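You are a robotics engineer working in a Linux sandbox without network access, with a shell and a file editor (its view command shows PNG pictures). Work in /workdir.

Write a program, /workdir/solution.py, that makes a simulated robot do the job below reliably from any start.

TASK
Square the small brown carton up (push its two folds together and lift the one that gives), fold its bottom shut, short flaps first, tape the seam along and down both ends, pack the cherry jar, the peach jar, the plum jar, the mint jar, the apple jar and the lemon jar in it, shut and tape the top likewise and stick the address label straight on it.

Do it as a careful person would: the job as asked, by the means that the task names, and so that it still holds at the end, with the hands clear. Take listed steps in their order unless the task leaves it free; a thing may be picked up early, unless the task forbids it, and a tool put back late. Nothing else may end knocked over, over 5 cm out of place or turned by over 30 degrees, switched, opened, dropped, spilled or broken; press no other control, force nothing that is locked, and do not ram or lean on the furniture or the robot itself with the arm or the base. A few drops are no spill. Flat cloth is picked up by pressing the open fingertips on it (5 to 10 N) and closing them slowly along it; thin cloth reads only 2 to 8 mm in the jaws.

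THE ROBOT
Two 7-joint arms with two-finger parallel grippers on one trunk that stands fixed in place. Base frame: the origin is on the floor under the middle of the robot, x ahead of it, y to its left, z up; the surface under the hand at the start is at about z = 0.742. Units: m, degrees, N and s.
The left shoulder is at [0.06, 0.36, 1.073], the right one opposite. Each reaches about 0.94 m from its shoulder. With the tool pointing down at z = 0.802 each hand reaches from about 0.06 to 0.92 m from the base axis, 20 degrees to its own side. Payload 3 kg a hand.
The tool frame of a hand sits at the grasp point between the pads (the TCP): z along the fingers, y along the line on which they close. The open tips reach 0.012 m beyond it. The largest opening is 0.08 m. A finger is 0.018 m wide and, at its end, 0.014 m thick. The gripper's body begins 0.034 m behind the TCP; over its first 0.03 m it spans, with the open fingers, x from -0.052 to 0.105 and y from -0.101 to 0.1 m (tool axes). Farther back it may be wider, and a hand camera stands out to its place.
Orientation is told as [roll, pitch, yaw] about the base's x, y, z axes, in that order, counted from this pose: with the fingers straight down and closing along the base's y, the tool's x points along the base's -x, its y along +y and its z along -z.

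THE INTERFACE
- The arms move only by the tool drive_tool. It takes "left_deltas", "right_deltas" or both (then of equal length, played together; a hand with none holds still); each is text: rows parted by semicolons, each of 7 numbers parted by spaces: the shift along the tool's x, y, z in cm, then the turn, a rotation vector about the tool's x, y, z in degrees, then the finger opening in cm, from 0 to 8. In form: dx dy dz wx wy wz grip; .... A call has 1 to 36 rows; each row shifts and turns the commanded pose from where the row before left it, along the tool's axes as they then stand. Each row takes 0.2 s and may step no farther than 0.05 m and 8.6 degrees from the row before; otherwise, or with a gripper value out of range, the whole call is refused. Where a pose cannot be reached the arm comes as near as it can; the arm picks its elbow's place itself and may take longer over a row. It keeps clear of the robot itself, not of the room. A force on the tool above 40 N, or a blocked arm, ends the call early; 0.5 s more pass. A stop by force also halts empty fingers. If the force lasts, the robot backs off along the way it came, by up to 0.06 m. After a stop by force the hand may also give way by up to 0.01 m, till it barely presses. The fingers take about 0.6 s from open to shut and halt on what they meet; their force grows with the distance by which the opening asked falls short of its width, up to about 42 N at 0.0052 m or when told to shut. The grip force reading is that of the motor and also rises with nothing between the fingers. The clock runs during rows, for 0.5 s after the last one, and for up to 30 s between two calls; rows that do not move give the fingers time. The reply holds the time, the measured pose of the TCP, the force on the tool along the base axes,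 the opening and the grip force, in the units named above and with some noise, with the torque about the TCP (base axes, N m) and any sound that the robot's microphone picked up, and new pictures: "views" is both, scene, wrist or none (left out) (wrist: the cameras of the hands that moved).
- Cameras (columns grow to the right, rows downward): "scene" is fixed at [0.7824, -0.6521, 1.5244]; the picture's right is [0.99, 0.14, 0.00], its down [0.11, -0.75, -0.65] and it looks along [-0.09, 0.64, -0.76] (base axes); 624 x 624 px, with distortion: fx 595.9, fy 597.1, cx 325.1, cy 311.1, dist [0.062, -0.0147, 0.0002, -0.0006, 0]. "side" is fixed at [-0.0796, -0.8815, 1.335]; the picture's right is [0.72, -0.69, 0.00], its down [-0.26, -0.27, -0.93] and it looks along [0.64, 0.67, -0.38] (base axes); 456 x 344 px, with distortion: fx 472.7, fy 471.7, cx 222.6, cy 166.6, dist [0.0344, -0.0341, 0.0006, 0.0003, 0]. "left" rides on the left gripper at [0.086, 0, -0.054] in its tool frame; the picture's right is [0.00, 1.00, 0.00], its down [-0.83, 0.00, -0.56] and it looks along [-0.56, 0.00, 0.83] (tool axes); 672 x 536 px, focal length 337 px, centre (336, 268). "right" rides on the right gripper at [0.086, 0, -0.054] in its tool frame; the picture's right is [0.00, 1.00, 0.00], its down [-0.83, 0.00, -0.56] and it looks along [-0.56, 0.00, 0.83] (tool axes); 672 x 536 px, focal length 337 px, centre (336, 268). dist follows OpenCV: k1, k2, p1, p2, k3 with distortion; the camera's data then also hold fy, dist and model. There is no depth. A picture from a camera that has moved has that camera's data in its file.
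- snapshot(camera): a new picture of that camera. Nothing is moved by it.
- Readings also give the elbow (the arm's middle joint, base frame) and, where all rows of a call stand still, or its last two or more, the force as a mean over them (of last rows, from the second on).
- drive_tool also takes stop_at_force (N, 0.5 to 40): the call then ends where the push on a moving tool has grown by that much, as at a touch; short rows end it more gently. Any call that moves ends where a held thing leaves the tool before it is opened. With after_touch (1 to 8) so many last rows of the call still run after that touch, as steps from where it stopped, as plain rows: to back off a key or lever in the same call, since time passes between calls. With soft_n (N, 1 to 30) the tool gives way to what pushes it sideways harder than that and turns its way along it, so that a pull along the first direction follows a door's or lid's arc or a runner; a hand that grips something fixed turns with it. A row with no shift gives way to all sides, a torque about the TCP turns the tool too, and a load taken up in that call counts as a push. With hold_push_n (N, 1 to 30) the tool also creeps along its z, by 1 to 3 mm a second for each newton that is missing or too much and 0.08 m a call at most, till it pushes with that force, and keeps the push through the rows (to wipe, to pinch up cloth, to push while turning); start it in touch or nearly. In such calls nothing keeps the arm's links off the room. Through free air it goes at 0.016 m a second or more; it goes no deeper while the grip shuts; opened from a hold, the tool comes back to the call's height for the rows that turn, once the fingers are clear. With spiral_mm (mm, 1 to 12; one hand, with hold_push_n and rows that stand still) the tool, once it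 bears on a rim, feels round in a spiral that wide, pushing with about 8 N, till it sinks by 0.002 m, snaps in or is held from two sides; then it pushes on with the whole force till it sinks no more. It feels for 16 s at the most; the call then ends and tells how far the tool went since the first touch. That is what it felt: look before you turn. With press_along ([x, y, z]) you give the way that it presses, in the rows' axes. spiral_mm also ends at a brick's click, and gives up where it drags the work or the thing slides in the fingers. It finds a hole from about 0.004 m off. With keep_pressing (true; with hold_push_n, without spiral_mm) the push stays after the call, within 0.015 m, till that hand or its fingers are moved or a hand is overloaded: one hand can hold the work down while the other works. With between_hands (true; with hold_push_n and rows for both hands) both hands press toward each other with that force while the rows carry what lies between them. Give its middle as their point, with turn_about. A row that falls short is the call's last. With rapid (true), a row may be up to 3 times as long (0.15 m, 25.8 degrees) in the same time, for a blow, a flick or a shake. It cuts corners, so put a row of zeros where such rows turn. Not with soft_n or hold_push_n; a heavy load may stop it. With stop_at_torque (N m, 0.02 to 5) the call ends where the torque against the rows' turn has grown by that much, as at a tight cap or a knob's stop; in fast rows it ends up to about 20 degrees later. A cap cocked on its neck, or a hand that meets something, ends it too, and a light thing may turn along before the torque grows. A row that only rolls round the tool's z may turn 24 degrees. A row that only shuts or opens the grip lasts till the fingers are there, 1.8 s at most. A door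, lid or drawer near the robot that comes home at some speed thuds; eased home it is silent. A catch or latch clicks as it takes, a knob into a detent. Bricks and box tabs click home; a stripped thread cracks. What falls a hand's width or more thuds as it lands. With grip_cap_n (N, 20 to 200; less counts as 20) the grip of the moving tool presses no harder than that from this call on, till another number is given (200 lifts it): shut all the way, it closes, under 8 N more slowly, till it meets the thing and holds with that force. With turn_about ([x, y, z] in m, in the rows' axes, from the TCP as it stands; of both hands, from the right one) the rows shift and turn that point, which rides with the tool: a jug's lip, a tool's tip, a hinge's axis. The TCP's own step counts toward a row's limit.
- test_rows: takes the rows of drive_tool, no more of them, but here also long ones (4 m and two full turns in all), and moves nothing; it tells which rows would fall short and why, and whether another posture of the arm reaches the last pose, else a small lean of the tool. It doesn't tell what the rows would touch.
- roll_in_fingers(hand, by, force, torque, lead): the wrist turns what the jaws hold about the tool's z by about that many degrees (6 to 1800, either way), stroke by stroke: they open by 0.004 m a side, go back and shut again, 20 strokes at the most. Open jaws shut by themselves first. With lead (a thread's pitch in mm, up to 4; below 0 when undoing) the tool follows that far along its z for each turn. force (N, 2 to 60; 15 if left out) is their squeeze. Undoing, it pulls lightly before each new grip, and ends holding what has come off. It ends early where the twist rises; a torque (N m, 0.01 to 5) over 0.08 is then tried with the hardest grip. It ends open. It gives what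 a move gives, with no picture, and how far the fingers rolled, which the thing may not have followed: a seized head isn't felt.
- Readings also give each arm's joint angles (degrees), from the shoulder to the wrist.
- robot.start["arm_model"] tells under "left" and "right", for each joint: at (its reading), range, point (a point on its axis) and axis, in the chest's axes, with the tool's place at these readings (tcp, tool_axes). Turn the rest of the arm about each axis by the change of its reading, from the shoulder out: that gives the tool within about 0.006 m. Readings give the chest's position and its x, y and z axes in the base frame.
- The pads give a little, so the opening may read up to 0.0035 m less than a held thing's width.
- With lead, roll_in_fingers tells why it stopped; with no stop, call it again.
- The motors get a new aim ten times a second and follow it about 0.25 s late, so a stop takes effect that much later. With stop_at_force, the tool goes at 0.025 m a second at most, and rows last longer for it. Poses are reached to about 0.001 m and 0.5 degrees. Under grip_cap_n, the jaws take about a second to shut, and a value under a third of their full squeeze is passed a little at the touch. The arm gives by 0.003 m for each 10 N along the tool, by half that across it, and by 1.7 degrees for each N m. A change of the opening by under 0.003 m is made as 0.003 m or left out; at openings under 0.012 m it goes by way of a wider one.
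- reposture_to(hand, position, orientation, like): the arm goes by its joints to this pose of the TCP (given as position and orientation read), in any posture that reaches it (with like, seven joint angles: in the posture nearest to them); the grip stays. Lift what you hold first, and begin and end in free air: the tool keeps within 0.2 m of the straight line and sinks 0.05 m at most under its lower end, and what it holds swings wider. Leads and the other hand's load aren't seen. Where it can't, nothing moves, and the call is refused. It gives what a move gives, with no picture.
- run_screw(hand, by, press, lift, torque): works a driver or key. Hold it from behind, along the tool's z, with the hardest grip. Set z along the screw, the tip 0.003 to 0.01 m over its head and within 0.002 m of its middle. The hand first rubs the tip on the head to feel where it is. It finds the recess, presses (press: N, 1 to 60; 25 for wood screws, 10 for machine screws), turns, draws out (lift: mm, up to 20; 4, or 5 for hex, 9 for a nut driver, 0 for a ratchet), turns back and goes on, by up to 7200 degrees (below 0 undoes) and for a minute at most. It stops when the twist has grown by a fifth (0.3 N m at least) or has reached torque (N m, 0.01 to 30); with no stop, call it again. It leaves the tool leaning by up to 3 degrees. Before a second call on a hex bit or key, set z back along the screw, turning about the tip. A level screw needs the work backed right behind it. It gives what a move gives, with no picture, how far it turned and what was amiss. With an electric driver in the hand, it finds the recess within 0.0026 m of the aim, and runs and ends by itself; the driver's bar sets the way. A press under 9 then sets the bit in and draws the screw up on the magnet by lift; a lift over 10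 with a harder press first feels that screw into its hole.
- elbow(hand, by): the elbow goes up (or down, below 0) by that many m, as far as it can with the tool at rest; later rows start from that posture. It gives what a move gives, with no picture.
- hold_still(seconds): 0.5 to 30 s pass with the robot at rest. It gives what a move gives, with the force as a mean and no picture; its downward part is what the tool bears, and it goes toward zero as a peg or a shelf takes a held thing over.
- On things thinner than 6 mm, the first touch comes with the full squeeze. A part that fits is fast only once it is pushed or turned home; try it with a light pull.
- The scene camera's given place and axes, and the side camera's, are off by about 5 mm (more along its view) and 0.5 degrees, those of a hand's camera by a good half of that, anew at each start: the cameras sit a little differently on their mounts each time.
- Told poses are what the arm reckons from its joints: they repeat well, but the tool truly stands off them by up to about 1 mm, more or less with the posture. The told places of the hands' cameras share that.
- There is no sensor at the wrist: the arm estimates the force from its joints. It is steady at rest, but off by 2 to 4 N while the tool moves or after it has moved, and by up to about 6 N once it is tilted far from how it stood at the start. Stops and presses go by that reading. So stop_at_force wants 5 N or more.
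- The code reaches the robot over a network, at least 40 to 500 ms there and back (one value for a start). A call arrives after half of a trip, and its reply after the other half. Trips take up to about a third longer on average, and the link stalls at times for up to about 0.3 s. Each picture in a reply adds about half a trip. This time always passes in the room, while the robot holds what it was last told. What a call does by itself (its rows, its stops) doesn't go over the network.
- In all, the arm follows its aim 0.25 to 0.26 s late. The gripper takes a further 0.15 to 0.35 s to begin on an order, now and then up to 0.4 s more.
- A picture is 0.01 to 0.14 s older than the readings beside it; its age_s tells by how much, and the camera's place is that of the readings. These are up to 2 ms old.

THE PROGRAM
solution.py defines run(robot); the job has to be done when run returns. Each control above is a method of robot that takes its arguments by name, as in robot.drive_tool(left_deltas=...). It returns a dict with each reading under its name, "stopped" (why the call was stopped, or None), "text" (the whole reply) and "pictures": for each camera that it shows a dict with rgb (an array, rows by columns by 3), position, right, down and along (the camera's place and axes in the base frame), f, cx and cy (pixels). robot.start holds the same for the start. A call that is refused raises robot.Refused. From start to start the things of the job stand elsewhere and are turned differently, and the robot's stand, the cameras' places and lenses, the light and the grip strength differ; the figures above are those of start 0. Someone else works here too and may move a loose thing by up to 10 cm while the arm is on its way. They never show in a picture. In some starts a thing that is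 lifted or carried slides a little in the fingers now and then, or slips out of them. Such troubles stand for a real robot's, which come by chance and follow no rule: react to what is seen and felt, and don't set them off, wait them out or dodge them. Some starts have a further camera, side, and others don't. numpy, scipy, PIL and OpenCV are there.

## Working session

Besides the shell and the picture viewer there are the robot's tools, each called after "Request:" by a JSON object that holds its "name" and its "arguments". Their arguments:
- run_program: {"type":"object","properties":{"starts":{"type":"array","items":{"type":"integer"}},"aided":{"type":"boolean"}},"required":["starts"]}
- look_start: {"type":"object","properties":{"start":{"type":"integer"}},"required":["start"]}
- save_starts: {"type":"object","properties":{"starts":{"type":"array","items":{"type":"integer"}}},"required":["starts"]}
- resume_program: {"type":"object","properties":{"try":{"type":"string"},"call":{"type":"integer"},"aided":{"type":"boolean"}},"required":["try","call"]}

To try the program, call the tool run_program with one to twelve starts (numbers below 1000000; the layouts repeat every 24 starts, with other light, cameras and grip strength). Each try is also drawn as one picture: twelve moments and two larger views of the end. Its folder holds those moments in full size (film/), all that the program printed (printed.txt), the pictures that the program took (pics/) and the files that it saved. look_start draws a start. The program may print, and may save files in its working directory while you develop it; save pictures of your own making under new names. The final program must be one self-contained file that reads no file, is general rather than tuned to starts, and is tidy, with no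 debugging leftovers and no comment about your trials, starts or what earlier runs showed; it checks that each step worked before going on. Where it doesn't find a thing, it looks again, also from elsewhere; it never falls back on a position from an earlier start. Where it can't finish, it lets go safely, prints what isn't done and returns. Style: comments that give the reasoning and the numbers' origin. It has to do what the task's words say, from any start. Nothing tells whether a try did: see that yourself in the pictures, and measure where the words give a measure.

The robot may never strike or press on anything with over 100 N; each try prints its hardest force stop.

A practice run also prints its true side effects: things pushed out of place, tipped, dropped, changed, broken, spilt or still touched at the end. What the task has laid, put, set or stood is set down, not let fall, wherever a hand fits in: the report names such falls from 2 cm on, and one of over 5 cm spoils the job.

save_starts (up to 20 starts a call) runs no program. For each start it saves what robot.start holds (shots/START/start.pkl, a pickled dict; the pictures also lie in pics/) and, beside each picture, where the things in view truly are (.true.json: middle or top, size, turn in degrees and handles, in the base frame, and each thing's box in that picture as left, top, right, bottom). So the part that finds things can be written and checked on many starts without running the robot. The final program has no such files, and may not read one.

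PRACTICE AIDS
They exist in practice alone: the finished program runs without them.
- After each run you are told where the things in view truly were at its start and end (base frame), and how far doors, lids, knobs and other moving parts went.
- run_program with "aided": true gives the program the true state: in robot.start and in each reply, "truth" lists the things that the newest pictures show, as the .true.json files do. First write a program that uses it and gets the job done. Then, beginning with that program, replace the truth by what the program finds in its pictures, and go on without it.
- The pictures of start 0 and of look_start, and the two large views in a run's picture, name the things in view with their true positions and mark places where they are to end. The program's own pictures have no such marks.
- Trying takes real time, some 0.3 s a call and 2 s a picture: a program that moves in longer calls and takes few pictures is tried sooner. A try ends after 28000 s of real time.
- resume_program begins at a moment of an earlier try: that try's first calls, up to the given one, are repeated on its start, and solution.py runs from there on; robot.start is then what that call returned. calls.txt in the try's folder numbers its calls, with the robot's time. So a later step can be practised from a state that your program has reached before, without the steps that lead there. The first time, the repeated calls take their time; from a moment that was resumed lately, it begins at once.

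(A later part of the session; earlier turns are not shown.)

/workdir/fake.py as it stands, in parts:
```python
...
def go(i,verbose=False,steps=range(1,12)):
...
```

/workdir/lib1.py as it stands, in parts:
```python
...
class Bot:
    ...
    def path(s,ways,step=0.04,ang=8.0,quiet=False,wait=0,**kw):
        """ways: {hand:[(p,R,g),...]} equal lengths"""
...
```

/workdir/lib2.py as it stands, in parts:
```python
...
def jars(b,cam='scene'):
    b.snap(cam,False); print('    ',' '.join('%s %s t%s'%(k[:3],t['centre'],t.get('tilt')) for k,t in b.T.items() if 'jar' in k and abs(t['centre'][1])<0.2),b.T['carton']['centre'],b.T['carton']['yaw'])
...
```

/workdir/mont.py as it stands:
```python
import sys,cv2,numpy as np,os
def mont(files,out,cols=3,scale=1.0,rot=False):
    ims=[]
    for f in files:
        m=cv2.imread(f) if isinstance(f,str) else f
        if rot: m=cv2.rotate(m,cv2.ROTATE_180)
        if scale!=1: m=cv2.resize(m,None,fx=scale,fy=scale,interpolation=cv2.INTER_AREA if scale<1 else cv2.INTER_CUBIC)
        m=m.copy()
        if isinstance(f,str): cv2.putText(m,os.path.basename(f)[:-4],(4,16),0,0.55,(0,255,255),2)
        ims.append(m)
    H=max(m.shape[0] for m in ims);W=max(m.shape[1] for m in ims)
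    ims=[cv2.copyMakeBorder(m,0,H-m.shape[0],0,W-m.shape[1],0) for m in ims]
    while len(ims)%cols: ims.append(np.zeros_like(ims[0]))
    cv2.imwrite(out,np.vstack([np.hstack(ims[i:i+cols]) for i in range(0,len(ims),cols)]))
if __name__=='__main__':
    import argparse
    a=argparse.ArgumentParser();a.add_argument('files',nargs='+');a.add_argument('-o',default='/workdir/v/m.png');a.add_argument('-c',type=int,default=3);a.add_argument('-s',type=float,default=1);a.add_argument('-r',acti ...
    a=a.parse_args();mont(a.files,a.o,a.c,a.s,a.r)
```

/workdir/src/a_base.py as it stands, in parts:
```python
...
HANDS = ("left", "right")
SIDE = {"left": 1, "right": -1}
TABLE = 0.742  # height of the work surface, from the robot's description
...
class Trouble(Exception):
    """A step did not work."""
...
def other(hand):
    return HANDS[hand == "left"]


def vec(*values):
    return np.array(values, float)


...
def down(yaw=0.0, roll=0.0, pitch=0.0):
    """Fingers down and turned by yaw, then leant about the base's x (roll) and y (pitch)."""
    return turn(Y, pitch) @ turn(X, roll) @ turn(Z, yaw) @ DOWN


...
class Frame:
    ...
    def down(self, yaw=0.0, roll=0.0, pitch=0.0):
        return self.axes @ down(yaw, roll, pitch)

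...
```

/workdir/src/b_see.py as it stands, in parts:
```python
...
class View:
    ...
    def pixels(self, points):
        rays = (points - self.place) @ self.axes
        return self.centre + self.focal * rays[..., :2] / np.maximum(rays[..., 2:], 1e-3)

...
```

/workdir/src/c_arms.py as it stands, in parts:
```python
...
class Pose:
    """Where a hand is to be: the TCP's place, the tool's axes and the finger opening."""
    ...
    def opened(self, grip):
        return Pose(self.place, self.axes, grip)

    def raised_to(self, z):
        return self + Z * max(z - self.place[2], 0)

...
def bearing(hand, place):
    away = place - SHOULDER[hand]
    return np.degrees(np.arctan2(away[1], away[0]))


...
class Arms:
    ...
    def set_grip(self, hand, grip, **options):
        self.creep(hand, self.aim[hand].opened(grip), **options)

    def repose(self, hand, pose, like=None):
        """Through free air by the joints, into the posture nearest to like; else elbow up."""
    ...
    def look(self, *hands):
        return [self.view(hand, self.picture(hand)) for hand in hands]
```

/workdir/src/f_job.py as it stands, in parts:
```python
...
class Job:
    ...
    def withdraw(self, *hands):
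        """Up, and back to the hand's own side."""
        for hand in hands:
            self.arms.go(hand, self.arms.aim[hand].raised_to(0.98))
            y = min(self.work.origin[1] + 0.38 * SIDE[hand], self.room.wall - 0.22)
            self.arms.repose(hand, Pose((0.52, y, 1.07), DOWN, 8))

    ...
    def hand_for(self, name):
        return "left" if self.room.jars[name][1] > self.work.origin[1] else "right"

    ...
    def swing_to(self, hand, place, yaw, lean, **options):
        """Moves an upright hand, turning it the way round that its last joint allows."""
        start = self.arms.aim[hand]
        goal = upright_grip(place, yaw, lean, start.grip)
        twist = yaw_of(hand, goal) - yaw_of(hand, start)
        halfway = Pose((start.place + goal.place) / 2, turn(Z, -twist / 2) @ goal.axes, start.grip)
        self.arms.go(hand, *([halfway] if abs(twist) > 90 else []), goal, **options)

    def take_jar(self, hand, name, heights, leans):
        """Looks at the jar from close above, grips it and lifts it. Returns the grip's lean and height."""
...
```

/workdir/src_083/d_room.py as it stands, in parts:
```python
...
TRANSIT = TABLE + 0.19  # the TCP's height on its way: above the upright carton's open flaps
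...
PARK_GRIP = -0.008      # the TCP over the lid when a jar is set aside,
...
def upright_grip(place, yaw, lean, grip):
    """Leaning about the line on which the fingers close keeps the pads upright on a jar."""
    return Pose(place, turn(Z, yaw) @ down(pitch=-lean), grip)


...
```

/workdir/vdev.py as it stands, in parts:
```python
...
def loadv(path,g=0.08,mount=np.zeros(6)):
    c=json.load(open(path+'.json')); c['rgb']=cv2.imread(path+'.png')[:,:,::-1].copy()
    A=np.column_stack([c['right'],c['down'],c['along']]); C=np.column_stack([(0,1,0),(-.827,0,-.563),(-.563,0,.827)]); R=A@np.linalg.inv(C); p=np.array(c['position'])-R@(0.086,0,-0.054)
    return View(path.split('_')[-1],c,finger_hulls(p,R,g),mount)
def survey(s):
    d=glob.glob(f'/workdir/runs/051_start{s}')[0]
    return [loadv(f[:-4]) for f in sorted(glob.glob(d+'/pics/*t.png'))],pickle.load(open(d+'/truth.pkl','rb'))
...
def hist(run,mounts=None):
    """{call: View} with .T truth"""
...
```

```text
truly, at the start (base frame, m): small brown carton middle [0.648, 0.099, 0.744], turned -93.0 degrees; cherry jar middle [0.59, 0.268, 0.77], turned -58.0 degrees; small brown carton inside top [0.608, 0.101, 0.82], turned -93.0 degrees; peach jar middle [0.663, 0.275, 0.77], turned -178.0 degrees; plum jar middle [0.792, 0.257, 0.77], turned -112.0 degrees; mint jar middle [0.653, -0.222, 0.77], turned 56.0 degrees; apple jar middle [0.621, -0.304, 0.77], turned -119.0 degrees; lemon jar middle [0.728, -0.206, 0.77], turned 11.0 degrees; address label middle [0.754, -0.35, 0.817], turned -89.0 degrees; small brown carton right bottom flap middle [0.56, -0.077, 0.746], turned to -0.0 degrees (shut 90.0, open 0.0); small brown carton right wall middle [0.639, -0.081, 0.746], turned to 2.0 degrees (shut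 90.0, open 0.0); small brown carton back bottom flap middle [0.557, -0.046, 0.753], turned to 0.0 degrees (shut 90.0, open 0.0); small brown carton back wall middle [0.641, -0.05, 0.753], turned to 178.0 degrees (shut 90.0, open 0.0); small brown carton left bottom flap middle [0.57, 0.133, 0.75], turned to 0.0 degrees (shut 90.0, open 0.0); label feeder middle [0.78, -0.349, 0.779], turned -89.0 degrees; small brown carton right top flap middle [0.719, -0.084, 0.746], turned to -0.0 degrees (shut 90.0, open 0.0)
truly, at the end (base frame, m): small brown carton middle [0.626, -0.058, 0.789], turned -162.0 degrees; cherry jar middle [0.614, -0.01, 0.773], turned -81.0 degrees; small brown carton inside top [0.603, 0.015, 0.75], turned -162.0 degrees; peach jar middle [0.597, 0.041, 0.773], turned 158.0 degrees; plum jar middle [0.637, 0.078, 0.777], turned -83.0 degrees; mint jar middle [0.656, 0.016, 0.777], turned 61.0 degrees; apple jar middle [0.575, -0.046, 0.777], turned 74.0 degrees; lemon jar middle [0.555, 0.015, 0.777], turned -171.0 degrees; address label middle [0.613, -0.019, 0.837], turned -72.0 degrees; label feeder middle [0.78, -0.349, 0.779], turned -89.0 degrees; small brown carton back top flap middle [0.591, 0.052, 0.835], turned to 90.2 degrees (shut 90.0, open 0.0); small brown carton back wall middle [0.58, 0.088, 0.789], turned to 89.8 degrees (shut 90.0, open 0.0); red tape gun middle [0.764, 0.432, 0.771], turned 1.0 degrees; small brown carton front top flap middle [0.614, -0.022, 0.835], turned to 90.2 degrees (shut 90.0, open 0.0); small brown carton right top flap middle [0.537, -0.006, 0.831], turned to 89.9 degrees (shut 90.0, open 0.0); small brown carton left top flap middle [0.668, 0.036, 0.831], turned to 89.9 degrees (shut 90.0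, open 0.0)
truly, parts that move: small brown carton right bottom flap turns from 90 (shut) to 0 (open) degrees: -0 at the start, -0 to 109.5 on the way, 89.7 at the end; small brown carton right wall turns from 90 (shut) to 0 (open) degrees: 2 at the start, 2 to 135 on the way, 90.2 at the end; small brown carton back bottom flap turns from 90 (shut) to 0 (open) degrees: 0 at the start, -150.8 to 90.3 on the way, 90 at the end; small brown carton back wall turns from 90 (shut) to 0 (open) degrees: 178 at the start, 45 to 178 on the way, 89.8 at the end; small brown carton left bottom flap turns from 90 (shut) to 0 (open) degrees: 0 at the start, 0 to 109.4 on the way, 89.7 at the end; small brown carton right top flap turns from 90 (shut) to 0 (open) degrees: -0 at the start, -0 to 102.3 on the way, 89.9 at the end; small brown carton left top flap turns from 90 (shut) to 0 (open) degrees: 0 at the start, -1.2 to 102.9 on the way, 89.9 at the end; small brown carton left wall turns from 90 (shut) to 0 (open) degrees: 2 at the start, 2 to 135 on the way, 90.2 at the end
The carton is packed, taped and labelled.

start 130: the program ran to its end; ended at 1095 s after 486 calls; force stops 0; side effects: none; picture: runs/085_start130/film.png
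truly, at the start (base frame, m): small brown carton middle [0.66, 0.186, 0.744], turned -74.0 degrees; cherry jar middle [0.614, 0.363, 0.77], turned -24.0 degrees; small brown carton inside top [0.622, 0.175, 0.82], turned -74.0 degrees; peach jar middle [0.691, 0.346, 0.77], turned -88.0 degrees; plum jar middle [0.783, 0.356, 0.77], turned 14.0 degrees; mint jar middle [0.609, -0.121, 0.77], turned -52.0 degrees; apple jar middle [0.671, -0.212, 0.77], turned 102.0 degrees; lemon jar middle [0.767, -0.12, 0.77], turned 71.0 degrees; address label middle [0.871, -0.216, 0.817], turned -63.0 degrees; small brown carton left bottom flap middle [0.574, 0.193, 0.75], turned to 0.0 degrees (shut 90.0, open 0.0); small brown carton left wall middle [0.651, 0.215, 0.75], turned to 2.0 degrees (shut 90.0, open 0.0); small brown carton front bottom flap middle [0.579, 0.163, 0.744], turned to 0.0 degrees (shut 90.0, open 0.0); small brown carton left top flap middle [0.728, 0.237, 0.75], turned to 0.0 degrees (shut 90.0, open 0.0); small brown carton right bottom flap middle [0.632, -0.009, 0.746], turned to -0.0 degrees (shut 90.0, open 0.0); small brown carton front top flap middle [0.74, 0.209, 0.744], turned to 0.0 degrees (shut 90.0, open 0.0); small brown carton back bottom flap middle [0.62, 0.018, 0.753], turned to 0.0 degrees (shut 90.0, open 0.0)
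truly, at the end (base frame, m): small brown carton middle [0.638, -0.047, 0.789], turned -160.0 degrees; cherry jar middle [0.621, -0.001, 0.773], turned -54.0 degrees; small brown carton inside top [0.612, 0.025, 0.75], turned -160.0 degrees; peach jar middle [0.603, 0.05, 0.773], turned -113.0 degrees; plum jar middle [0.643, 0.089, 0.777], turned 31.0 degrees; mint jar middle [0.661, 0.027, 0.777], turned -11.0 degrees; apple jar middle [0.583, -0.039, 0.777], turned -126.0 degrees; lemon jar middle [0.562, 0.023, 0.777], turned -93.0 degrees; address label middle [0.622, -0.008, 0.837], turned -70.0 degrees; red tape gun middle [0.739, 0.485, 0.771], turned 1.0 degrees; small brown carton back wall middle [0.584, 0.096, 0.789], turned to 90.7 degrees (shut 90.0, open 0.0); small brown carton back top flap middle [0.597, 0.061, 0.835], turned to 90.2 degrees (shut 90.0, open 0.0); small brown carton front top flap middle [0.625, -0.011, 0.835], turned to 90.2 degrees (shut 90.0, open 0.0); small brown carton right top flap middle [0.547, 0.001, 0.831], turned to 89.9 degrees (shut 90.0, open 0.0); small brown carton right wall middle [0.511, -0.012, 0.789], turned to 89.3 degrees (shut 90.0, open 0.0)
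truly, parts that move: small brown carton left bottom flap turns from 90 (shut) to 0 (open) degrees: 0 at the start, 0 to 109.5 on the way, 89.7 at the end; small brown carton left wall turns from 90 (shut) to 0 (open) degrees: 2 at the start, 2 to 135 on the way, 89.3 at the end; small brown carton front bottom flap turns from 90 (shut) to 0 (open) degrees: 0 at the start, -148 to 90.3 on the way, 90 at the end; small brown carton left top flap turns from 90 (shut) to 0 (open) degrees: 0 at the start, -1.1 to 103.7 on the way, 89.9 at the end; small brown carton right bottom flap turns from 90 (shut) to 0 (open) degrees: -0 at the start, -0 to 110.5 on the way, 89.7 at the end; small brown carton front top flap turns from 90 (shut) to 0 (open) degrees: 0 at the start, -148.6 to 90.3 on the way, 90.2 at the end; small brown carton back bottom flap turns from 90 (shut) to 0 (open) degrees: 0 at the start, -150.7 to 90.4 on the way, 90 at the end; small brown carton right wall turns from 90 (shut) to 0 (open) degrees: 2 at the start, 2 to 135 on the way, 89.3 at the end
The carton is packed, taped and labelled.

start 131: the program ran to its end; ended at 1034 s after 514 calls; force stops 0; side effects: none; picture: runs/085_start131/film.png
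truly, at the start (base frame, m): small brown carton middle [0.71, 0.195, 0.744], turned -90.0 degrees; cherry jar middle [0.626, 0.359, 0.77], turned -3.0 degrees; small brown carton inside top [0.67, 0.195, 0.82], turned -90.0 degrees; peach jar middle [0.705, 0.349, 0.77], turned -135.0 degrees; plum jar middle [0.828, 0.361, 0.77], turned 126.0 degrees; mint jar middle [0.587, -0.128, 0.77], turned -178.0 degrees; apple jar middle [0.792, -0.093, 0.77], turned -66.0 degrees; lemon jar middle [0.622, -0.194, 0.77], turned -3.0 degrees; address label middle [0.76, -0.245, 0.817], turned -90.0 degrees; small brown carton left bottom flap middle [0.63, 0.225, 0.75], turned to 0.0 degrees (shut 90.0, open 0.0); small brown carton right bottom flap middle [0.63, 0.015, 0.746], turned to -0.0 degrees (shut 90.0, open 0.0); small brown carton front bottom flap middle [0.626, 0.195, 0.744], turned to 0.0 degrees (shut 90.0, open 0.0); small brown carton back bottom flap middle [0.626, 0.045, 0.753], turned to 0.0 degrees (shut 90.0, open 0.0); small brown carton left wall middle [0.71, 0.225, 0.75], turned to 2.0 degrees (shut 90.0, open 0.0); small brown carton right wall middle [0.71, 0.014, 0.746], turned to 2.0 degrees (shut 90.0, open 0.0); small brown carton back wall middle [0.71, 0.045, 0.753], turned to 178.0 degrees (shut 90.0, open 0.0)
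truly, at the end (base frame, m): small brown carton middle [0.651, -0.034, 0.789], turned -158.0 degrees; cherry jar middle [0.63, 0.011, 0.773], turned -98.0 degrees; small brown carton inside top [0.621, 0.037, 0.75], turned -158.0 degrees; plum jar middle [0.649, 0.102, 0.777], turned 146.0 degrees; mint jar middle [0.672, 0.041, 0.777], turned -149.0 degrees; apple jar middle [0.593, -0.029, 0.777], turned 33.0 degrees; lemon jar middle [0.569, 0.031, 0.777], turned 86.0 degrees; address label middle [0.635, 0.004, 0.837], turned -67.0 degrees; label feeder middle [0.786, -0.245, 0.779], turned -90.0 degrees; red tape gun middle [0.762, 0.496, 0.771], turned 9.0 degrees; small brown carton back wall middle [0.591, 0.107, 0.789], turned to 90.6 degrees (shut 90.0, open 0.0); small brown carton back top flap middle [0.605, 0.072, 0.835], turned to 90.2 degrees (shut 90.0, open 0.0); small brown carton right top flap middle [0.557, 0.01, 0.831], turned to 89.9 degrees (shut 90.0, open 0.0); small brown carton front top flap middle [0.636, 0.001, 0.835], turned to 90.2 degrees (shut 90.0, open 0.0); small brown carton right wall middle [0.522, -0.004, 0.789], turned to 89.4 degrees (shut 90.0, open 0.0)
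truly, parts that move: small brown carton left bottom flap turns from 90 (shut) to 0 (open) degrees: 0 at the start, 0 to 108.7 on the way, 89.7 at the end; small brown carton right bottom flap turns from 90 (shut) to 0 (open) degrees: -0 at the start, -0 to 108.8 on the way, 89.7 at the end; small brown carton front bottom flap turns from 90 (shut) to 0 (open) degrees: 0 at the start, -148.7 to 90.3 on the way, 90 at the end; small brown carton back bottom flap turns from 90 (shut) to 0 (open) degrees: 0 at the start, -149 to 90.3 on the way, 90 at the end; small brown carton left wall turns from 90 (shut) to 0 (open) degrees: 2 at the start, 2 to 135 on the way, 89.4 at the end; small brown carton right wall turns from 90 (shut) to 0 (open) degrees: 2 at the start, 2 to 135 on the way, 89.4 at the end; small brown carton back wall turns from 90 (shut) to 0 (open) degrees: 178 at the start, 45 to 178 on the way, 90.6 at the end; small brown carton left top flap turns from 90 (shut) to 0 (open) degrees: 0 at the start, -1.1 to 102.7 on the way, 89.9 at the end
The carton is packed, taped and labelled.
```

```bash
cd /workdir
ls runs/085_start124/pics | tail -12; tail -24 runs/085_start124/calls.txt
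```

```text
057_left.json
057_left.png
077_right.json
077_right.png
086_right.json
086_right.png
088_right.json
088_right.png
091_right.json
091_right.png
093_right.json
093_right.png
54 98.5 s drive_tool
55 100.0 s drive_tool
56 102.3 s reposture_to
57 103.5 s drive_tool
58 107.0 s drive_tool
59 109.5 s drive_tool
60 110.1 s snapshot
61 112.9 s drive_tool
62 114.9 s drive_tool
63 116.6 s drive_tool
64 118.5 s drive_tool
65 120.8 s drive_tool
66 122.3 s reposture_to
67 122.7 s snapshot
68 126.2 s reposture_to
69 126.7 s snapshot
70 130.6 s reposture_to
71 131.1 s snapshot
72 134.3 s reposture_to
73 134.8 s snapshot
74 136.8 s drive_tool
75 138.0 s drive_tool
76 139.5 s drive_tool
77 141.1 s drive_tool
```

View /workdir/runs/085_start124/film.png

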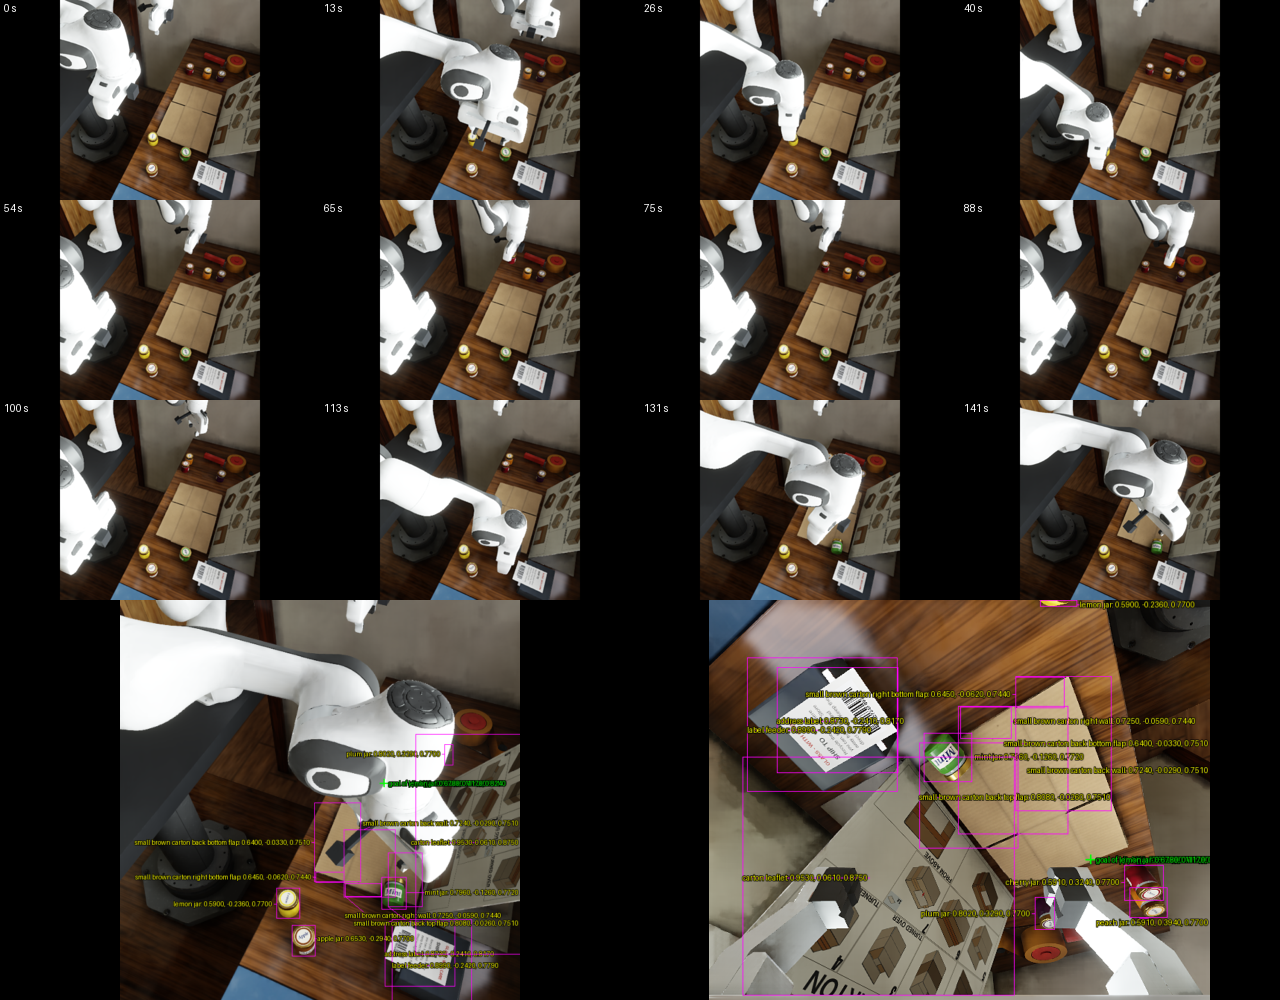

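```bash
cd /workdir && python3 - <<'E'
from vdev import *
ims=[]
for k in ('077','086','088','091','093'):
    v=loadv(f'runs/085_start124/pics/{k}_right'); u=v.pixels(vec(0.796,-0.126,0.772) if k!='077' else vec(0.759,-0.179,0.77)).astype(int)
    m=cv2.imread(f'runs/085_start124/pics/{k}_right.png'); m=cv2.copyMakeBorder(m,100,100,100,100,0)
    r=60; ims.append(cv2.resize(m[u[1]+100-r:u[1]+100+r,u[0]+100-r:u[0]+100+r],(280,280),interpolation=cv2.INTER_CUBIC))
cv2.imwrite('v/m.png',np.hstack(ims))
E
```

```text
(no output)
```

View /workdir/v/m.png

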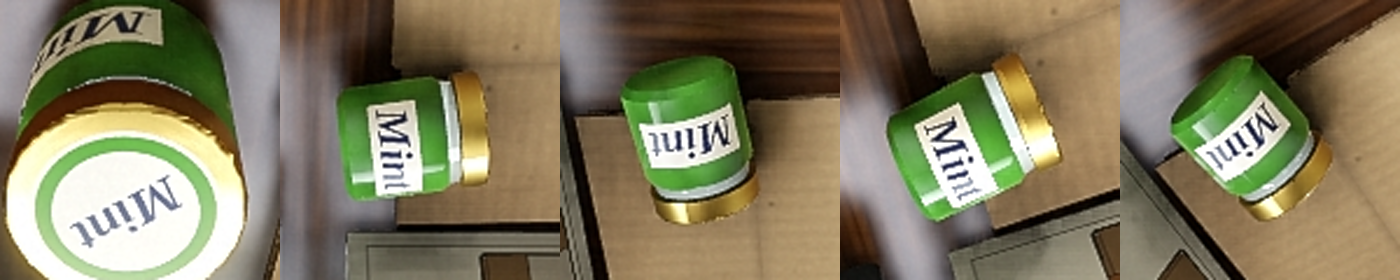

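```bash
cd /workdir && sed -n 30,60p vdev.py; sed -n 1,200p fake.py | cut -c1-220 | head -70
cat > exp_fall.py <<'E'
job.survey(); room=job.room
rng=np.random.default_rng(int(abs(job.flat.origin[1])*1e5))
for k,name in enumerate(sorted(room.jars,key=lambda n:room.jars[n][0])):
    hand=job.hand_for(name)
    try:
        if arms.aim[other(hand)].place[2]<1.05: job.withdraw(other(hand))
        job.take_jar(hand,name,[PARK_GRIP],[0])
        old=room.jars.pop(name)
        arms.go(hand,arms.aim[hand].raised_to(TRANSIT))
        at=vec(*old[:2],0) if k%2 else job.flat.at(rng.uniform(-.05,.03),SIDE[hand]*rng.uniform(0.02,0.15))
        yaw=bearing(hand,at)-SIDE[hand]*rng.uniform(0,60)
        job.swing_to(hand,vec(*at[:2],TRANSIT),yaw,0)
        arms.go(hand,upright_grip(vec(*at[:2],TABLE+0.13),yaw,52,0),upright_grip(vec(*at[:2],TABLE+0.09),yaw,52,0),wait=1)
        arms.set_grip(hand,8)
        arms.go(hand,arms.aim[hand].raised_to(TRANSIT+0.05))
        for yaw in (0,-90,20,-60):
            arms.repose(hand,Pose((min(at[0],0.75),at[1],TRANSIT+0.08),down(yaw*SIDE[hand]),8)); arms.look(hand)
        log("FELL",name,P.n,P.T[name+" jar"])
    except Trouble as e: log("skip",name,e); arms.go(hand,arms.aim[hand].opened(8).raised_to(1.0))
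raise Trouble("done")
E
EXP=exp_fall.py ./mk 0
```

```text
    return o
def ckpt(run,i=None):
    f=sorted(glob.glob(f'/workdir/runs/{run}/ck*.pkl'),key=lambda f:int(f.split('ck')[-1][:-4]))[-1] if i is None else f'/workdir/runs/{run}/ck{i}.pkl'
    return unpack(pickle.load(open(f,'rb')))
def hist(run,mounts=None):
    """{call: View} with .T truth"""
    H=pickle.load(open(f'/workdir/runs/{run}/hist.pkl','rb')); files=[f for f in sorted(glob.glob(f'/workdir/runs/{run}/pics/*t.png')) if not f.split('/')[-1].startswith('000')][-len(H):]
    mounts=mounts or ckpt(run)['arms']['mounts']; out={}
    for (n,cam,rep,T),f in zip(H,files):
        assert f.endswith(cam+'.png')
        c=json.load(open(f[:-4]+'.json')); c['rgb']=cv2.imread(f)[:,:,::-1].copy()
        class R: start=rep
        A=Arms(R); A.mounts=mounts; v=out[n]=A.view(cam,c); v.T=T; v.file=f; v.arms=A
    return out
"""offline kinematic run of the whole job on a surveyed layout. fake.py [-v] layouts..."""
import sys,os,glob,pickle,numpy as np
import sim
G={'__name__':'sol'}
exec(compile(''.join(open(f).read() for f in sorted(glob.glob('/workdir/src/*.py'))),'sol','exec'),G)
globals().update({k:v for k,v in G.items() if k[0]!='_'})
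def unpack(o):
    if isinstance(o,tuple) and o and isinstance(o[0],str): return {"F":Frame,"P":Pose}[o[0]](*o[1:])
    if isinstance(o,dict): return {k:unpack(v) for k,v in o.items()}
    return o
def stack():
    f=sys._getframe(); out=[]
    while f:
        if isinstance(f.f_locals.get('self'),Job) and f.f_code.co_name[0]!='<': out.append(f)
        f=f.f_back
    return out
class F2(sim.Fake):
    Refused=KeyError
    def measure(s,m):
        st=stack(); names=[f.f_code.co_name for f in st]; s.extra=sim.GUN if s.job.hold else None
        super().measure(m); room=s.job.room
        but=[f.f_locals['name'] for f in st if 'name' in f.f_locals]
        for h in s.A:
            L,p,R,_=sim.links(s.A[h],s.q[h]); H=np.vstack(hand_parts(s.g[h]*100)[2 if 'tape' in names or 'take_label' in names else 0:])@R.T+p
            low=L[L[:,2]-L[:,3]<1.0]
            cc,room.carton=room.carton,None; e=min([room.clearance(H,but)]+[room.clearance(l[None,:3],but)-l[3] for l in low]); room.carton=cc
            m[h[0]+'env']=min(m.get(h[0]+'env',9),e)
    def say(s,m,tag):
        f=stack()[0]; lim=dict(arms=.008,wall=.01,lim=.005,q4=.035,q6=.002,z=.008,env=.003)
        bad=['%s %d'%(k,v*1000) for k,v in m.items() if (k in lim and v<lim[k]) or (k not in lim and k[0] in tag[:2] and v<lim[k[1:]])]
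        if bad or 'FAIL' in tag or s.verbose:
            print('  %s:%d'%(f.f_code.co_name,f.f_lineno),tag,*(bad if not s.verbose else ['%s %d'%(k,v*1000) for k,v in m.items() if k in('arms','wall','lenv','renv')]+['!']*bool(bad)+bad),*[h[0]+str(np.round(s.q[h]).as
def go(i,verbose=False,steps=range(1,12)):
    ck=unpack(pickle.load(open(f'/workdir/v/lay{i}.pkl','rb')))
    r=F2(wall=ck['room']['wall'],q={'left':[5,8,0,112,0,50,-85],'right':[15,8,0,112,0,50,-75]}); r.verbose=verbose
    job=r.job=Job(r); job.__dict__.update(ck['job']); job.room.__dict__.update(ck['room']); job.choose_work_place()
    A=job.arms
    A.look=lambda *h,**k:list(h); A.picture=lambda h:h; job.holds_jar=lambda h:True
    job.room.notice_jars=lambda *a,**k:list(job.room.jars)
    def fl(views,angles,spread): job.angle=angles[0] if len(angles)==1 else 28; return True
    job.find_lying=fl; job.find_box=lambda v,f,*a,**k:list(f)
    G['locate']=lambda views,shape,feat,z,near,r,s,extra=(),*a,**k:(Frame(*near,z),list(extra),1.0); G['gather_lids']=lambda *a:[0]*6; G['lid_place']=lambda g:job.box.origin; G['hub_rim']=lambda *v:np.zeros(3); G['tape_c
    def opening(h):
        n=stack()[0].f_code.co_name if stack() else ''
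        return {'pinch_flap':0.0034,'grip_gun':0.022}.get(n,r.g[h])
    A.opening=opening
    note=A.note
    def note2(*a,**k): note(*a,**k); A.sounds='rip snap'
    A.note=note2; A.lag=lambda *a:np.zeros(3)
    def press(hand,d,lag,point=None):
        t=0.012 if d@job.box.along>0.5 else 0.006
        A.shift(hand,d*(t+lag)); return t,t+lag
    A.press=press
    pass
    print('LAYOUT',i,'work',job.work.pose.round(3),'flat',job.flat.pose.round(3),'wall %.3f'%job.room.wall,'gun',job.room.gun.pose.round(3),'label',job.room.label.pose.round(3))
    tj=job.take_jar
    def tj2(h,n,*a):
        o=tj(h,n,*a)
        if abs(o[0])>5: print('   grip',n,o,'yaw %.0f'%yaw_of(h,A.aim[h]),'free %.4f'%job.room.room_for((A.aim[h]-0.02*Z).opened(6.4),[n]))
        return o
    job.take_jar=tj2
    j0=dict(job.room.jars)
    for k,(name,step) in enumerate(job.steps()):
        if k==0 or k>max(steps): continue
        r.verbose=verbose and k in steps
        try: step()
        except Trouble as e: print('  TROUBLE',name,e); break
        if k==1: print('   parked',*['%s %.2f,%.2f>%.2f,%.2f'%(n[:2],*j0[n][:2],*p[:2]) for n,p in job.room.jars.items() if norm(p-j0[n])>0.001])
    return job
if __name__=='__main__':
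```

Request:
{"name": "run_program", "arguments": {"starts": [2,105,116], "aided": true}}

```text
start 2: the program ran to its end; ended at 245 s after 133 calls; force stops 1, the hardest at 40 N; side effects: none; picture: runs/086_start2/film.png
truly, at the start (base frame, m): small brown carton middle [0.644, 0.107, 0.744], turned -89.0 degrees; cherry jar middle [0.597, 0.315, 0.77], turned 15.0 degrees; small brown carton inside top [0.604, 0.107, 0.82], turned -89.0 degrees; peach jar middle [0.686, 0.281, 0.77], turned -89.0 degrees; plum jar middle [0.786, 0.284, 0.77], turned -80.0 degrees; mint jar middle [0.66, -0.287, 0.77], turned -102.0 degrees; apple jar middle [0.563, -0.226, 0.77], turned 66.0 degrees; lemon jar middle [0.804, -0.218, 0.77], turned -120.0 degrees; address label middle [0.769, -0.336, 0.817], turned -98.0 degrees; small brown carton left bottom flap middle [0.563, 0.136, 0.75], turned to 0.0 degrees (shut 90.0, open 0.0); small brown carton front bottom flap middle [0.56, 0.106, 0.744], turned to 0.0 degrees (shut 90.0, open 0.0); small brown carton left wall middle [0.643, 0.137, 0.75], turned to 2.0 degrees (shut 90.0, open 0.0); small brown carton left top flap middle [0.723, 0.139, 0.75], turned to 0.0 degrees (shut 90.0, open 0.0); small brown carton front top flap middle [0.728, 0.109, 0.744], turned to 0.0 degrees (shut 90.0, open 0.0); small brown carton back bottom flap middle [0.563, -0.044, 0.753], turned to 0.0 degrees (shut 90.0, open 0.0); label feeder middle [0.795, -0.34, 0.779], turned -98.0 degrees
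truly, at the end (base frame, m): small brown carton middle [0.645, 0.107, 0.744], turned -89.0 degrees; cherry jar middle [0.589, 0.318, 0.765], turned 69.0 degrees; small brown carton inside top [0.605, 0.107, 0.82], turned -89.0 degrees; peach jar middle [0.684, 0.279, 0.765], turned -148.0 degrees; plum jar middle [0.635, 0.092, 0.777], turned -157.0 degrees; mint jar middle [0.657, -0.295, 0.77], turned -90.0 degrees; apple jar middle [0.676, -0.217, 0.765], turned -81.0 degrees; lemon jar middle [0.796, -0.22, 0.765], turned 117.0 degrees; address label middle [0.769, -0.336, 0.817], turned -98.0 degrees; label feeder middle [0.795, -0.34, 0.779], turned -98.0 degrees; small brown carton right top flap middle [0.727, -0.072, 0.746], turned to 0.1 degrees (shut 90.0, open 0.0); small brown carton back top flap middle [0.73, -0.042, 0.753], turned to 0.0 degrees (shut 90.0, open 0.0); small brown carton right wall middle [0.647, -0.073, 0.746], turned to 2.0 degrees (shut 90.0, open 0.0); small brown carton back wall middle [0.646, -0.043, 0.753], turned to 178.0 degrees (shut 90.0, open 0.0); small brown carton right bottom flap middle [0.567, -0.074, 0.746], turned to 0.0 degrees (shut 90.0, open 0.0); small brown carton back bottom flap middle [0.563, -0.044, 0.753], turned to 0.4 degrees (shut 90.0, open 0.0)
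truly, parts that move: small brown carton left bottom flap turns from 90 (shut) to 0 (open) degrees: 0 at the start, 0 to 0 on the way, 0 at the end; small brown carton front bottom flap turns from 90 (shut) to 0 (open) degrees: 0 at the start, 0 to 0 on the way, 0 at the end; small brown carton left wall turns from 90 (shut) to 0 (open) degrees: 2 at the start, 2 to 2 on the way, 2 at the end; small brown carton left top flap turns from 90 (shut) to 0 (open) degrees: 0 at the start, 0 to 0 on the way, 0 at the end; small brown carton front top flap turns from 90 (shut) to 0 (open) degrees: 0 at the start, 0 to 0.2 on the way, 0.2 at the end; small brown carton back bottom flap turns from 90 (shut) to 0 (open) degrees: 0 at the start, 0 to 0.4 on the way, 0.4 at the end; small brown carton right top flap turns from 90 (shut) to 0 (open) degrees: -0 at the start, -0 to 0.1 on the way, 0.1 at the end; small brown carton right wall turns from 90 (shut) to 0 (open) degrees: 2 at the start, 2 to 2 on the way, 2 at the end

start 105: the program ran to its end; ended at 229 s after 134 calls; force stops 0; side effects: none; picture: runs/086_start105/film.png
truly, at the start (base frame, m): small brown carton middle [0.648, 0.099, 0.744], turned -93.0 degrees; cherry jar middle [0.59, 0.268, 0.77], turned -58.0 degrees; small brown carton inside top [0.608, 0.101, 0.82], turned -93.0 degrees; peach jar middle [0.663, 0.275, 0.77], turned -178.0 degrees; plum jar middle [0.792, 0.257, 0.77], turned -112.0 degrees; mint jar middle [0.653, -0.222, 0.77], turned 56.0 degrees; apple jar middle [0.621, -0.304, 0.77], turned -119.0 degrees; lemon jar middle [0.728, -0.206, 0.77], turned 11.0 degrees; address label middle [0.754, -0.35, 0.817], turned -89.0 degrees; small brown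 carton right bottom flap middle [0.56, -0.077, 0.746], turned to -0.0 degrees (shut 90.0, open 0.0); small brown carton left bottom flap middle [0.57, 0.133, 0.75], turned to 0.0 degrees (shut 90.0, open 0.0); small brown carton back bottom flap middle [0.557, -0.046, 0.753], turned to 0.0 degrees (shut 90.0, open 0.0); small brown carton left wall middle [0.649, 0.13, 0.75], turned to 2.0 degrees (shut 90.0, open 0.0); small brown carton right wall middle [0.639, -0.081, 0.746], turned to 2.0 degrees (shut 90.0, open 0.0); small brown carton back wall middle [0.641, -0.05, 0.753], turned to 178.0 degrees (shut 90.0, open 0.0); small brown carton front bottom flap middle [0.564, 0.103, 0.744], turned to 0.0 degrees (shut 90.0, open 0.0)
truly, at the end (base frame, m): small brown carton middle [0.648, 0.1, 0.747], turned -93.0 degrees; cherry jar middle [0.65, 0.063, 0.779], turned -168.0 degrees; small brown carton inside top [0.608, 0.099, 0.824], turned -93.0 degrees; peach jar middle [0.66, 0.289, 0.765], turned -151.0 degrees; plum jar middle [0.784, 0.263, 0.765], turned -125.0 degrees; mint jar middle [0.606, -0.12, 0.774], turned 142.0 degrees; apple jar middle [0.613, -0.31, 0.765], turned -53.0 degrees; lemon jar middle [0.624, -0.054, 0.776], turned 131.0 degrees; address label middle [0.754, -0.35, 0.817], turned -89.0 degrees; small brown carton left top flap middle [0.729, 0.126, 0.755], turned to 0.1 degrees (shut 90.0, open 0.0); red tape gun middle [0.761, 0.434, 0.771], turned 2.0 degrees; small brown carton left wall middle [0.649, 0.129, 0.755], turned to 2.0 degrees (shut 90.0, open 0.0); small brown carton front top flap middle [0.732, 0.096, 0.747], turned to -0.0 degrees (shut 90.0, open 0.0); small brown carton left bottom flap middle [0.57,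 0.133, 0.755], turned to 0.1 degrees (shut 90.0, open 0.0); small brown carton front bottom flap middle [0.564, 0.103, 0.747], turned to -0.0 degrees (shut 90.0, open 0.0); carton leaflet middle [0.963, 0.022, 0.875], turned -92.0 degrees
truly, parts that move: small brown carton right bottom flap turns from 90 (shut) to 0 (open) degrees: -0 at the start, -0 to 0.1 on the way, 0.1 at the end; small brown carton left bottom flap turns from 90 (shut) to 0 (open) degrees: 0 at the start, 0 to 0.1 on the way, 0.1 at the end; small brown carton back bottom flap turns from 90 (shut) to 0 (open) degrees: 0 at the start, 0 to 0 on the way, 0 at the end; small brown carton left wall turns from 90 (shut) to 0 (open) degrees: 2 at the start, 2 to 2 on the way, 2 at the end; small brown carton right wall turns from 90 (shut) to 0 (open) degrees: 2 at the start, 2 to 2 on the way, 2 at the end; small brown carton back wall turns from 90 (shut) to 0 (open) degrees: 178 at the start, 178 to 178 on the way, 178 at the end; small brown carton front bottom flap turns from 90 (shut) to 0 (open) degrees: 0 at the start, 0 to 0 on the way, -0 at the end; small brown carton left top flap turns from 90 (shut) to 0 (open) degrees: 0 at the start, 0 to 0.1 on the way, 0.1 at the end

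start 116: the program ran to its end; ended at 204 s after 131 calls; force stops 0; side effects: gift peach was dropped, not set down; picture: runs/086_start116/film.png
truly, at the start (base frame, m): cherry jar middle [0.628, 0.261, 0.77], turned 161.0 degrees; small brown carton inside top [0.679, 0.086, 0.82], turned -97.0 degrees; peach jar middle [0.729, 0.295, 0.77], turned -90.0 degrees; plum jar middle [0.823, 0.292, 0.77], turned -84.0 degrees; mint jar middle [0.674, -0.364, 0.77], turned 160.0 degrees; apple jar middle [0.633, -0.207, 0.77], turned 70.0 degrees; lemon jar middle [0.755, -0.215, 0.77], turned -62.0 degrees; address label middle [0.757, -0.335, 0.817], turned -90.0 degrees; label feeder middle [0.783, -0.335, 0.779], turned -90.0 degrees; small brown carton right bottom flap middle [0.618, -0.088, 0.746], turned to -0.0 degrees (shut 90.0, open 0.0); small brown carton right wall middle [0.697, -0.098, 0.746], turned to 2.0 degrees (shut 90.0, open 0.0); small brown carton back bottom flap middle [0.618, -0.058, 0.753], turned to 0.0 degrees (shut 90.0, open 0.0); small brown carton back wall middle [0.701, -0.068, 0.753], turned to 178.0 degrees (shut 90.0, open 0.0); small brown carton right top flap middle [0.777, -0.107, 0.746], turned to -0.0 degrees (shut 90.0, open 0.0); small brown carton left bottom flap middle [0.643, 0.121, 0.75], turned to 0.0 degrees (shut 90.0, open 0.0); small brown carton back top flap middle [0.784, -0.078, 0.753], turned to 0.0 degrees (shut 90.0, open 0.0)
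truly, at the end (base frame, m): small brown carton middle [0.718, 0.081, 0.747], turned -96.0 degrees; cherry jar middle [0.63, 0.262, 0.77], turned 156.0 degrees; small brown carton inside top [0.678, 0.082, 0.824], turned -96.0 degrees; peach jar middle [0.717, 0.29, 0.765], turned -132.0 degrees; plum jar middle [0.82, 0.302, 0.765], turned -155.0 degrees; mint jar middle [0.661, -0.02, 0.778], turned 157.0 degrees; apple jar middle [0.627, -0.306, 0.765], turned 98.0 degrees; lemon jar middle [0.722, -0.071, 0.776], turned -32.0 degrees; address label middle [0.757, -0.335, 0.817], turned -90.0 degrees; red tape gun middle [0.768, 0.446, 0.771], turned -1.0 degrees; small brown carton left wall middle [0.721, 0.11, 0.755], turned to 2.0 degrees (shut 90.0, open 0.0); small brown carton left top flap middle [0.801, 0.101, 0.756], turned to -1.2 degrees (shut 90.0, open 0.0); small brown carton left bottom flap middle [0.642, 0.119, 0.755], turned to 0.0 degrees (shut 90.0, open 0.0); small brown carton front top flap middle [0.801, 0.071, 0.747], turned to 0.0 degrees (shut 90.0, open 0.0); small brown carton front bottom flap middle [0.634, 0.09, 0.747], turned to 0.1 degrees (shut 90.0, open 0.0); carton leaflet middle [0.944, 0.0, 0.875], turned -91.0 degrees
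truly, parts that move: small brown carton right bottom flap turns from 90 (shut) to 0 (open) degrees: -0 at the start, -0 to -0 on the way, 0 at the end; small brown carton right wall turns from 90 (shut) to 0 (open) degrees: 2 at the start, 2 to 2 on the way, 2 at the end; small brown carton back bottom flap turns from 90 (shut) to 0 (open) degrees: 0 at the start, 0 to 0 on the way, 0 at the end; small brown carton back wall turns from 90 (shut) to 0 (open) degrees: 178 at the start, 178 to 178 on the way, 178 at the end; small brown carton right top flap turns from 90 (shut) to 0 (open) degrees: -0 at the start, -0 to 0.1 on the way, 0.1 at the end; small brown carton left bottom flap turns from 90 (shut) to 0 (open) degrees: 0 at the start, 0 to 0 on the way, 0 at the end; small brown carton back top flap turns from 90 (shut) to 0 (open) degrees: 0 at the start, 0 to 0 on the way, -0 at the end; small brown carton left wall turns from 90 (shut) to 0 (open) degrees: 2 at the start, 2 to 2 on the way, 2 at the end
```

```bash
cd /workdir && grep -h "FELL\|skip\|STOP" runs/086_*/log.txt | cut -c1-250 | head -24; cat > v/fall.py <<'E'
import sys,re,ast; sys.path.insert(0,'/workdir')
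from vdev import *
def cases(pat='086_*'):
    out=[]
    for d in sorted(glob.glob('/workdir/runs/'+pat)):
        run=d.split('/')[-1]; H=hist(run,{h:np.zeros(6) for h in HANDS})
        for l in open(d+'/log.txt'):
            if l.startswith('FELL'):
                _,name,n,T=l.split(' ',3); T=ast.literal_eval(T); n=int(n)
                out.append((run,name,T,[H[k] for k in (n-6,n-4,n-2,n)]))
    return out
if __name__=='__main__':
    ims=[]
    for run,name,T,V in cases():
        for v in V[:2]:
            u=v.pixels(np.array(T['centre'])).astype(int); m=cv2.copyMakeBorder(cv2.imread(v.file),200,200,200,200,0); r=48
            ims.append(cv2.resize(m[u[1]+200-r:u[1]+200+r,u[0]+200-r:u[0]+200+r],(160,160),interpolation=cv2.INTER_CUBIC))
    while len(ims)%9: ims.append(ims[0]*0)
    cv2.imwrite('/workdir/v/m.png',np.vstack([np.hstack(ims[i:i+9]) for i in range(0,len(ims),9)]))
E
python3 v/fall.py
```

```text
FELL cherry 34 {'name': 'cherry jar', 'centre': [0.648, 0.072, 0.777], 'size': [0.046, 0.046, 0.056], 'yaw': -169.0, 'tilt': 92, 'foot_top_z': [0.745, 0.809], 'n': 34}
FELL apple 56 {'name': 'apple jar', 'centre': [0.613, -0.31, 0.765], 'size': [0.046, 0.046, 0.056], 'yaw': -53.0, 'tilt': 90, 'foot_top_z': [0.733, 0.797], 'n': 56}
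FELL mint 76 {'name': 'mint jar', 'centre': [0.607, -0.118, 0.774], 'size': [0.046, 0.046, 0.056], 'yaw': 138.0, 'tilt': 92, 'foot_top_z': [0.741, 0.807], 'n': 76}
88   |l 0.662,0.276,0.854 lag 0.7,1.2,21.5 F 3,0,-4 g45.4/28 q-45,40,50,122,67,19,-131 STOP stopped in row 9 (left hand): the arm was blocked; the commanded pose is now the measured one
skip peach stopped in row 9 (left hand): the arm was blocked; the commanded pose is now the measured one
FELL lemon 111 {'name': 'lemon jar', 'centre': [0.624, -0.054, 0.776], 'size': [0.046, 0.046, 0.056], 'yaw': 131.0, 'tilt': 91, 'foot_top_z': [0.743, 0.809], 'n': 111}
FELL plum 133 {'name': 'plum jar', 'centre': [0.784, 0.263, 0.765], 'size': [0.046, 0.046, 0.056], 'yaw': -125.0, 'tilt': 90, 'foot_top_z': [0.737, 0.793], 'n': 133}
22   |l 0.629,0.261,0.904 lag -0.3,0.0,-27.7 F -0,-0,0 g0.0/22 q4,18,6,121,-3,41,2 STOP stopped in row 4 (left hand): the held thing left the tool; the commanded pose is now the measured one
skip cherry stopped in row 4 (left hand): the held thing left the tool; the commanded pose is now the measured one
FELL apple 53 {'name': 'apple jar', 'centre': [0.627, -0.306, 0.765], 'size': [0.046, 0.046, 0.056], 'yaw': 98.0, 'tilt': 90, 'foot_top_z': [0.738, 0.792], 'n': 53}
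FELL mint 73 {'name': 'mint jar', 'centre': [0.661, -0.018, 0.778], 'size': [0.046, 0.046, 0.056], 'yaw': 166.0, 'tilt': 90, 'foot_top_z': [0.75, 0.805], 'n': 73}
85   |l 0.730,0.276,0.880 lag -0.6,-19.3,48.5 F 0,-1,-4 g45.7/30 q-44,47,55,119,29,-3,-84 STOP stopped in row 8 (left hand): the arm was blocked (forearm on something outside); the commanded pose is now the measured one
skip peach stopped in row 8 (left hand): the arm was blocked (forearm on something outside); the commanded pose is now the measured one
FELL lemon 108 {'name': 'lemon jar', 'centre': [0.722, -0.071, 0.776], 'size': [0.046, 0.046, 0.056], 'yaw': -32.0, 'tilt': 92, 'foot_top_z': [0.743, 0.809], 'n': 108}
FELL plum 130 {'name': 'plum jar', 'centre': [0.82, 0.302, 0.765], 'size': [0.046, 0.046, 0.056], 'yaw': -155.0, 'tilt': 90, 'foot_top_z': [0.738, 0.792], 'n': 130}
FELL apple 34 {'name': 'apple jar', 'centre': [0.678, -0.235, 0.765], 'size': [0.046, 0.046, 0.056], 'yaw': -75.0, 'tilt': 90, 'foot_top_z': [0.733, 0.796], 'n': 34}
FELL cherry 56 {'name': 'cherry jar', 'centre': [0.589, 0.318, 0.765], 'size': [0.046, 0.046, 0.056], 'yaw': 69.0, 'tilt': 90, 'foot_top_z': [0.736, 0.794], 'n': 56}
64 take_jar:1168  |r 0.661,-0.288,0.798 lag 1.9,-0.3,7.9 F -2,1,3 g45.1/43 q3,34,3,114,-2,32,0 STOP stopped in row 1 (right hand): the force on the tool passed its limit at 40 N (the readings are from after the stop); the commanded pose is now the me
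68   |r 0.658,-0.287,0.903 lag -1.0,0.1,-28.7 F -0,-0,-1 g3.4/0 q4,22,3,116,-2,43,1 STOP stopped in row 4 (right hand): the held thing left the tool; the commanded pose is now the measured one
skip mint stopped in row 4 (right hand): the held thing left the tool; the commanded pose is now the measured one
81   |l 0.685,0.264,0.878 lag -0.6,-15.7,45.9 F -0,-0,-6 g45.6/44 q-48,43,57,121,57,12,-121 STOP stopped in row 9 (left hand): the arm was blocked; the commanded pose is now the measured one
skip peach stopped in row 9 (left hand): the arm was blocked; the commanded pose is now the measured one
FELL plum 110 {'name': 'plum jar', 'centre': [0.635, 0.092, 0.777], 'size': [0.046, 0.046, 0.056], 'yaw': -157.0, 'tilt': 92, 'foot_top_z': [0.749, 0.804], 'n': 110}
FELL lemon 132 {'name': 'lemon jar', 'centre': [0.796, -0.22, 0.765], 'size': [0.046, 0.046, 0.056], 'yaw': 117.0, 'tilt': 90, 'foot_top_z': [0.741, 0.79], 'n': 132}
```

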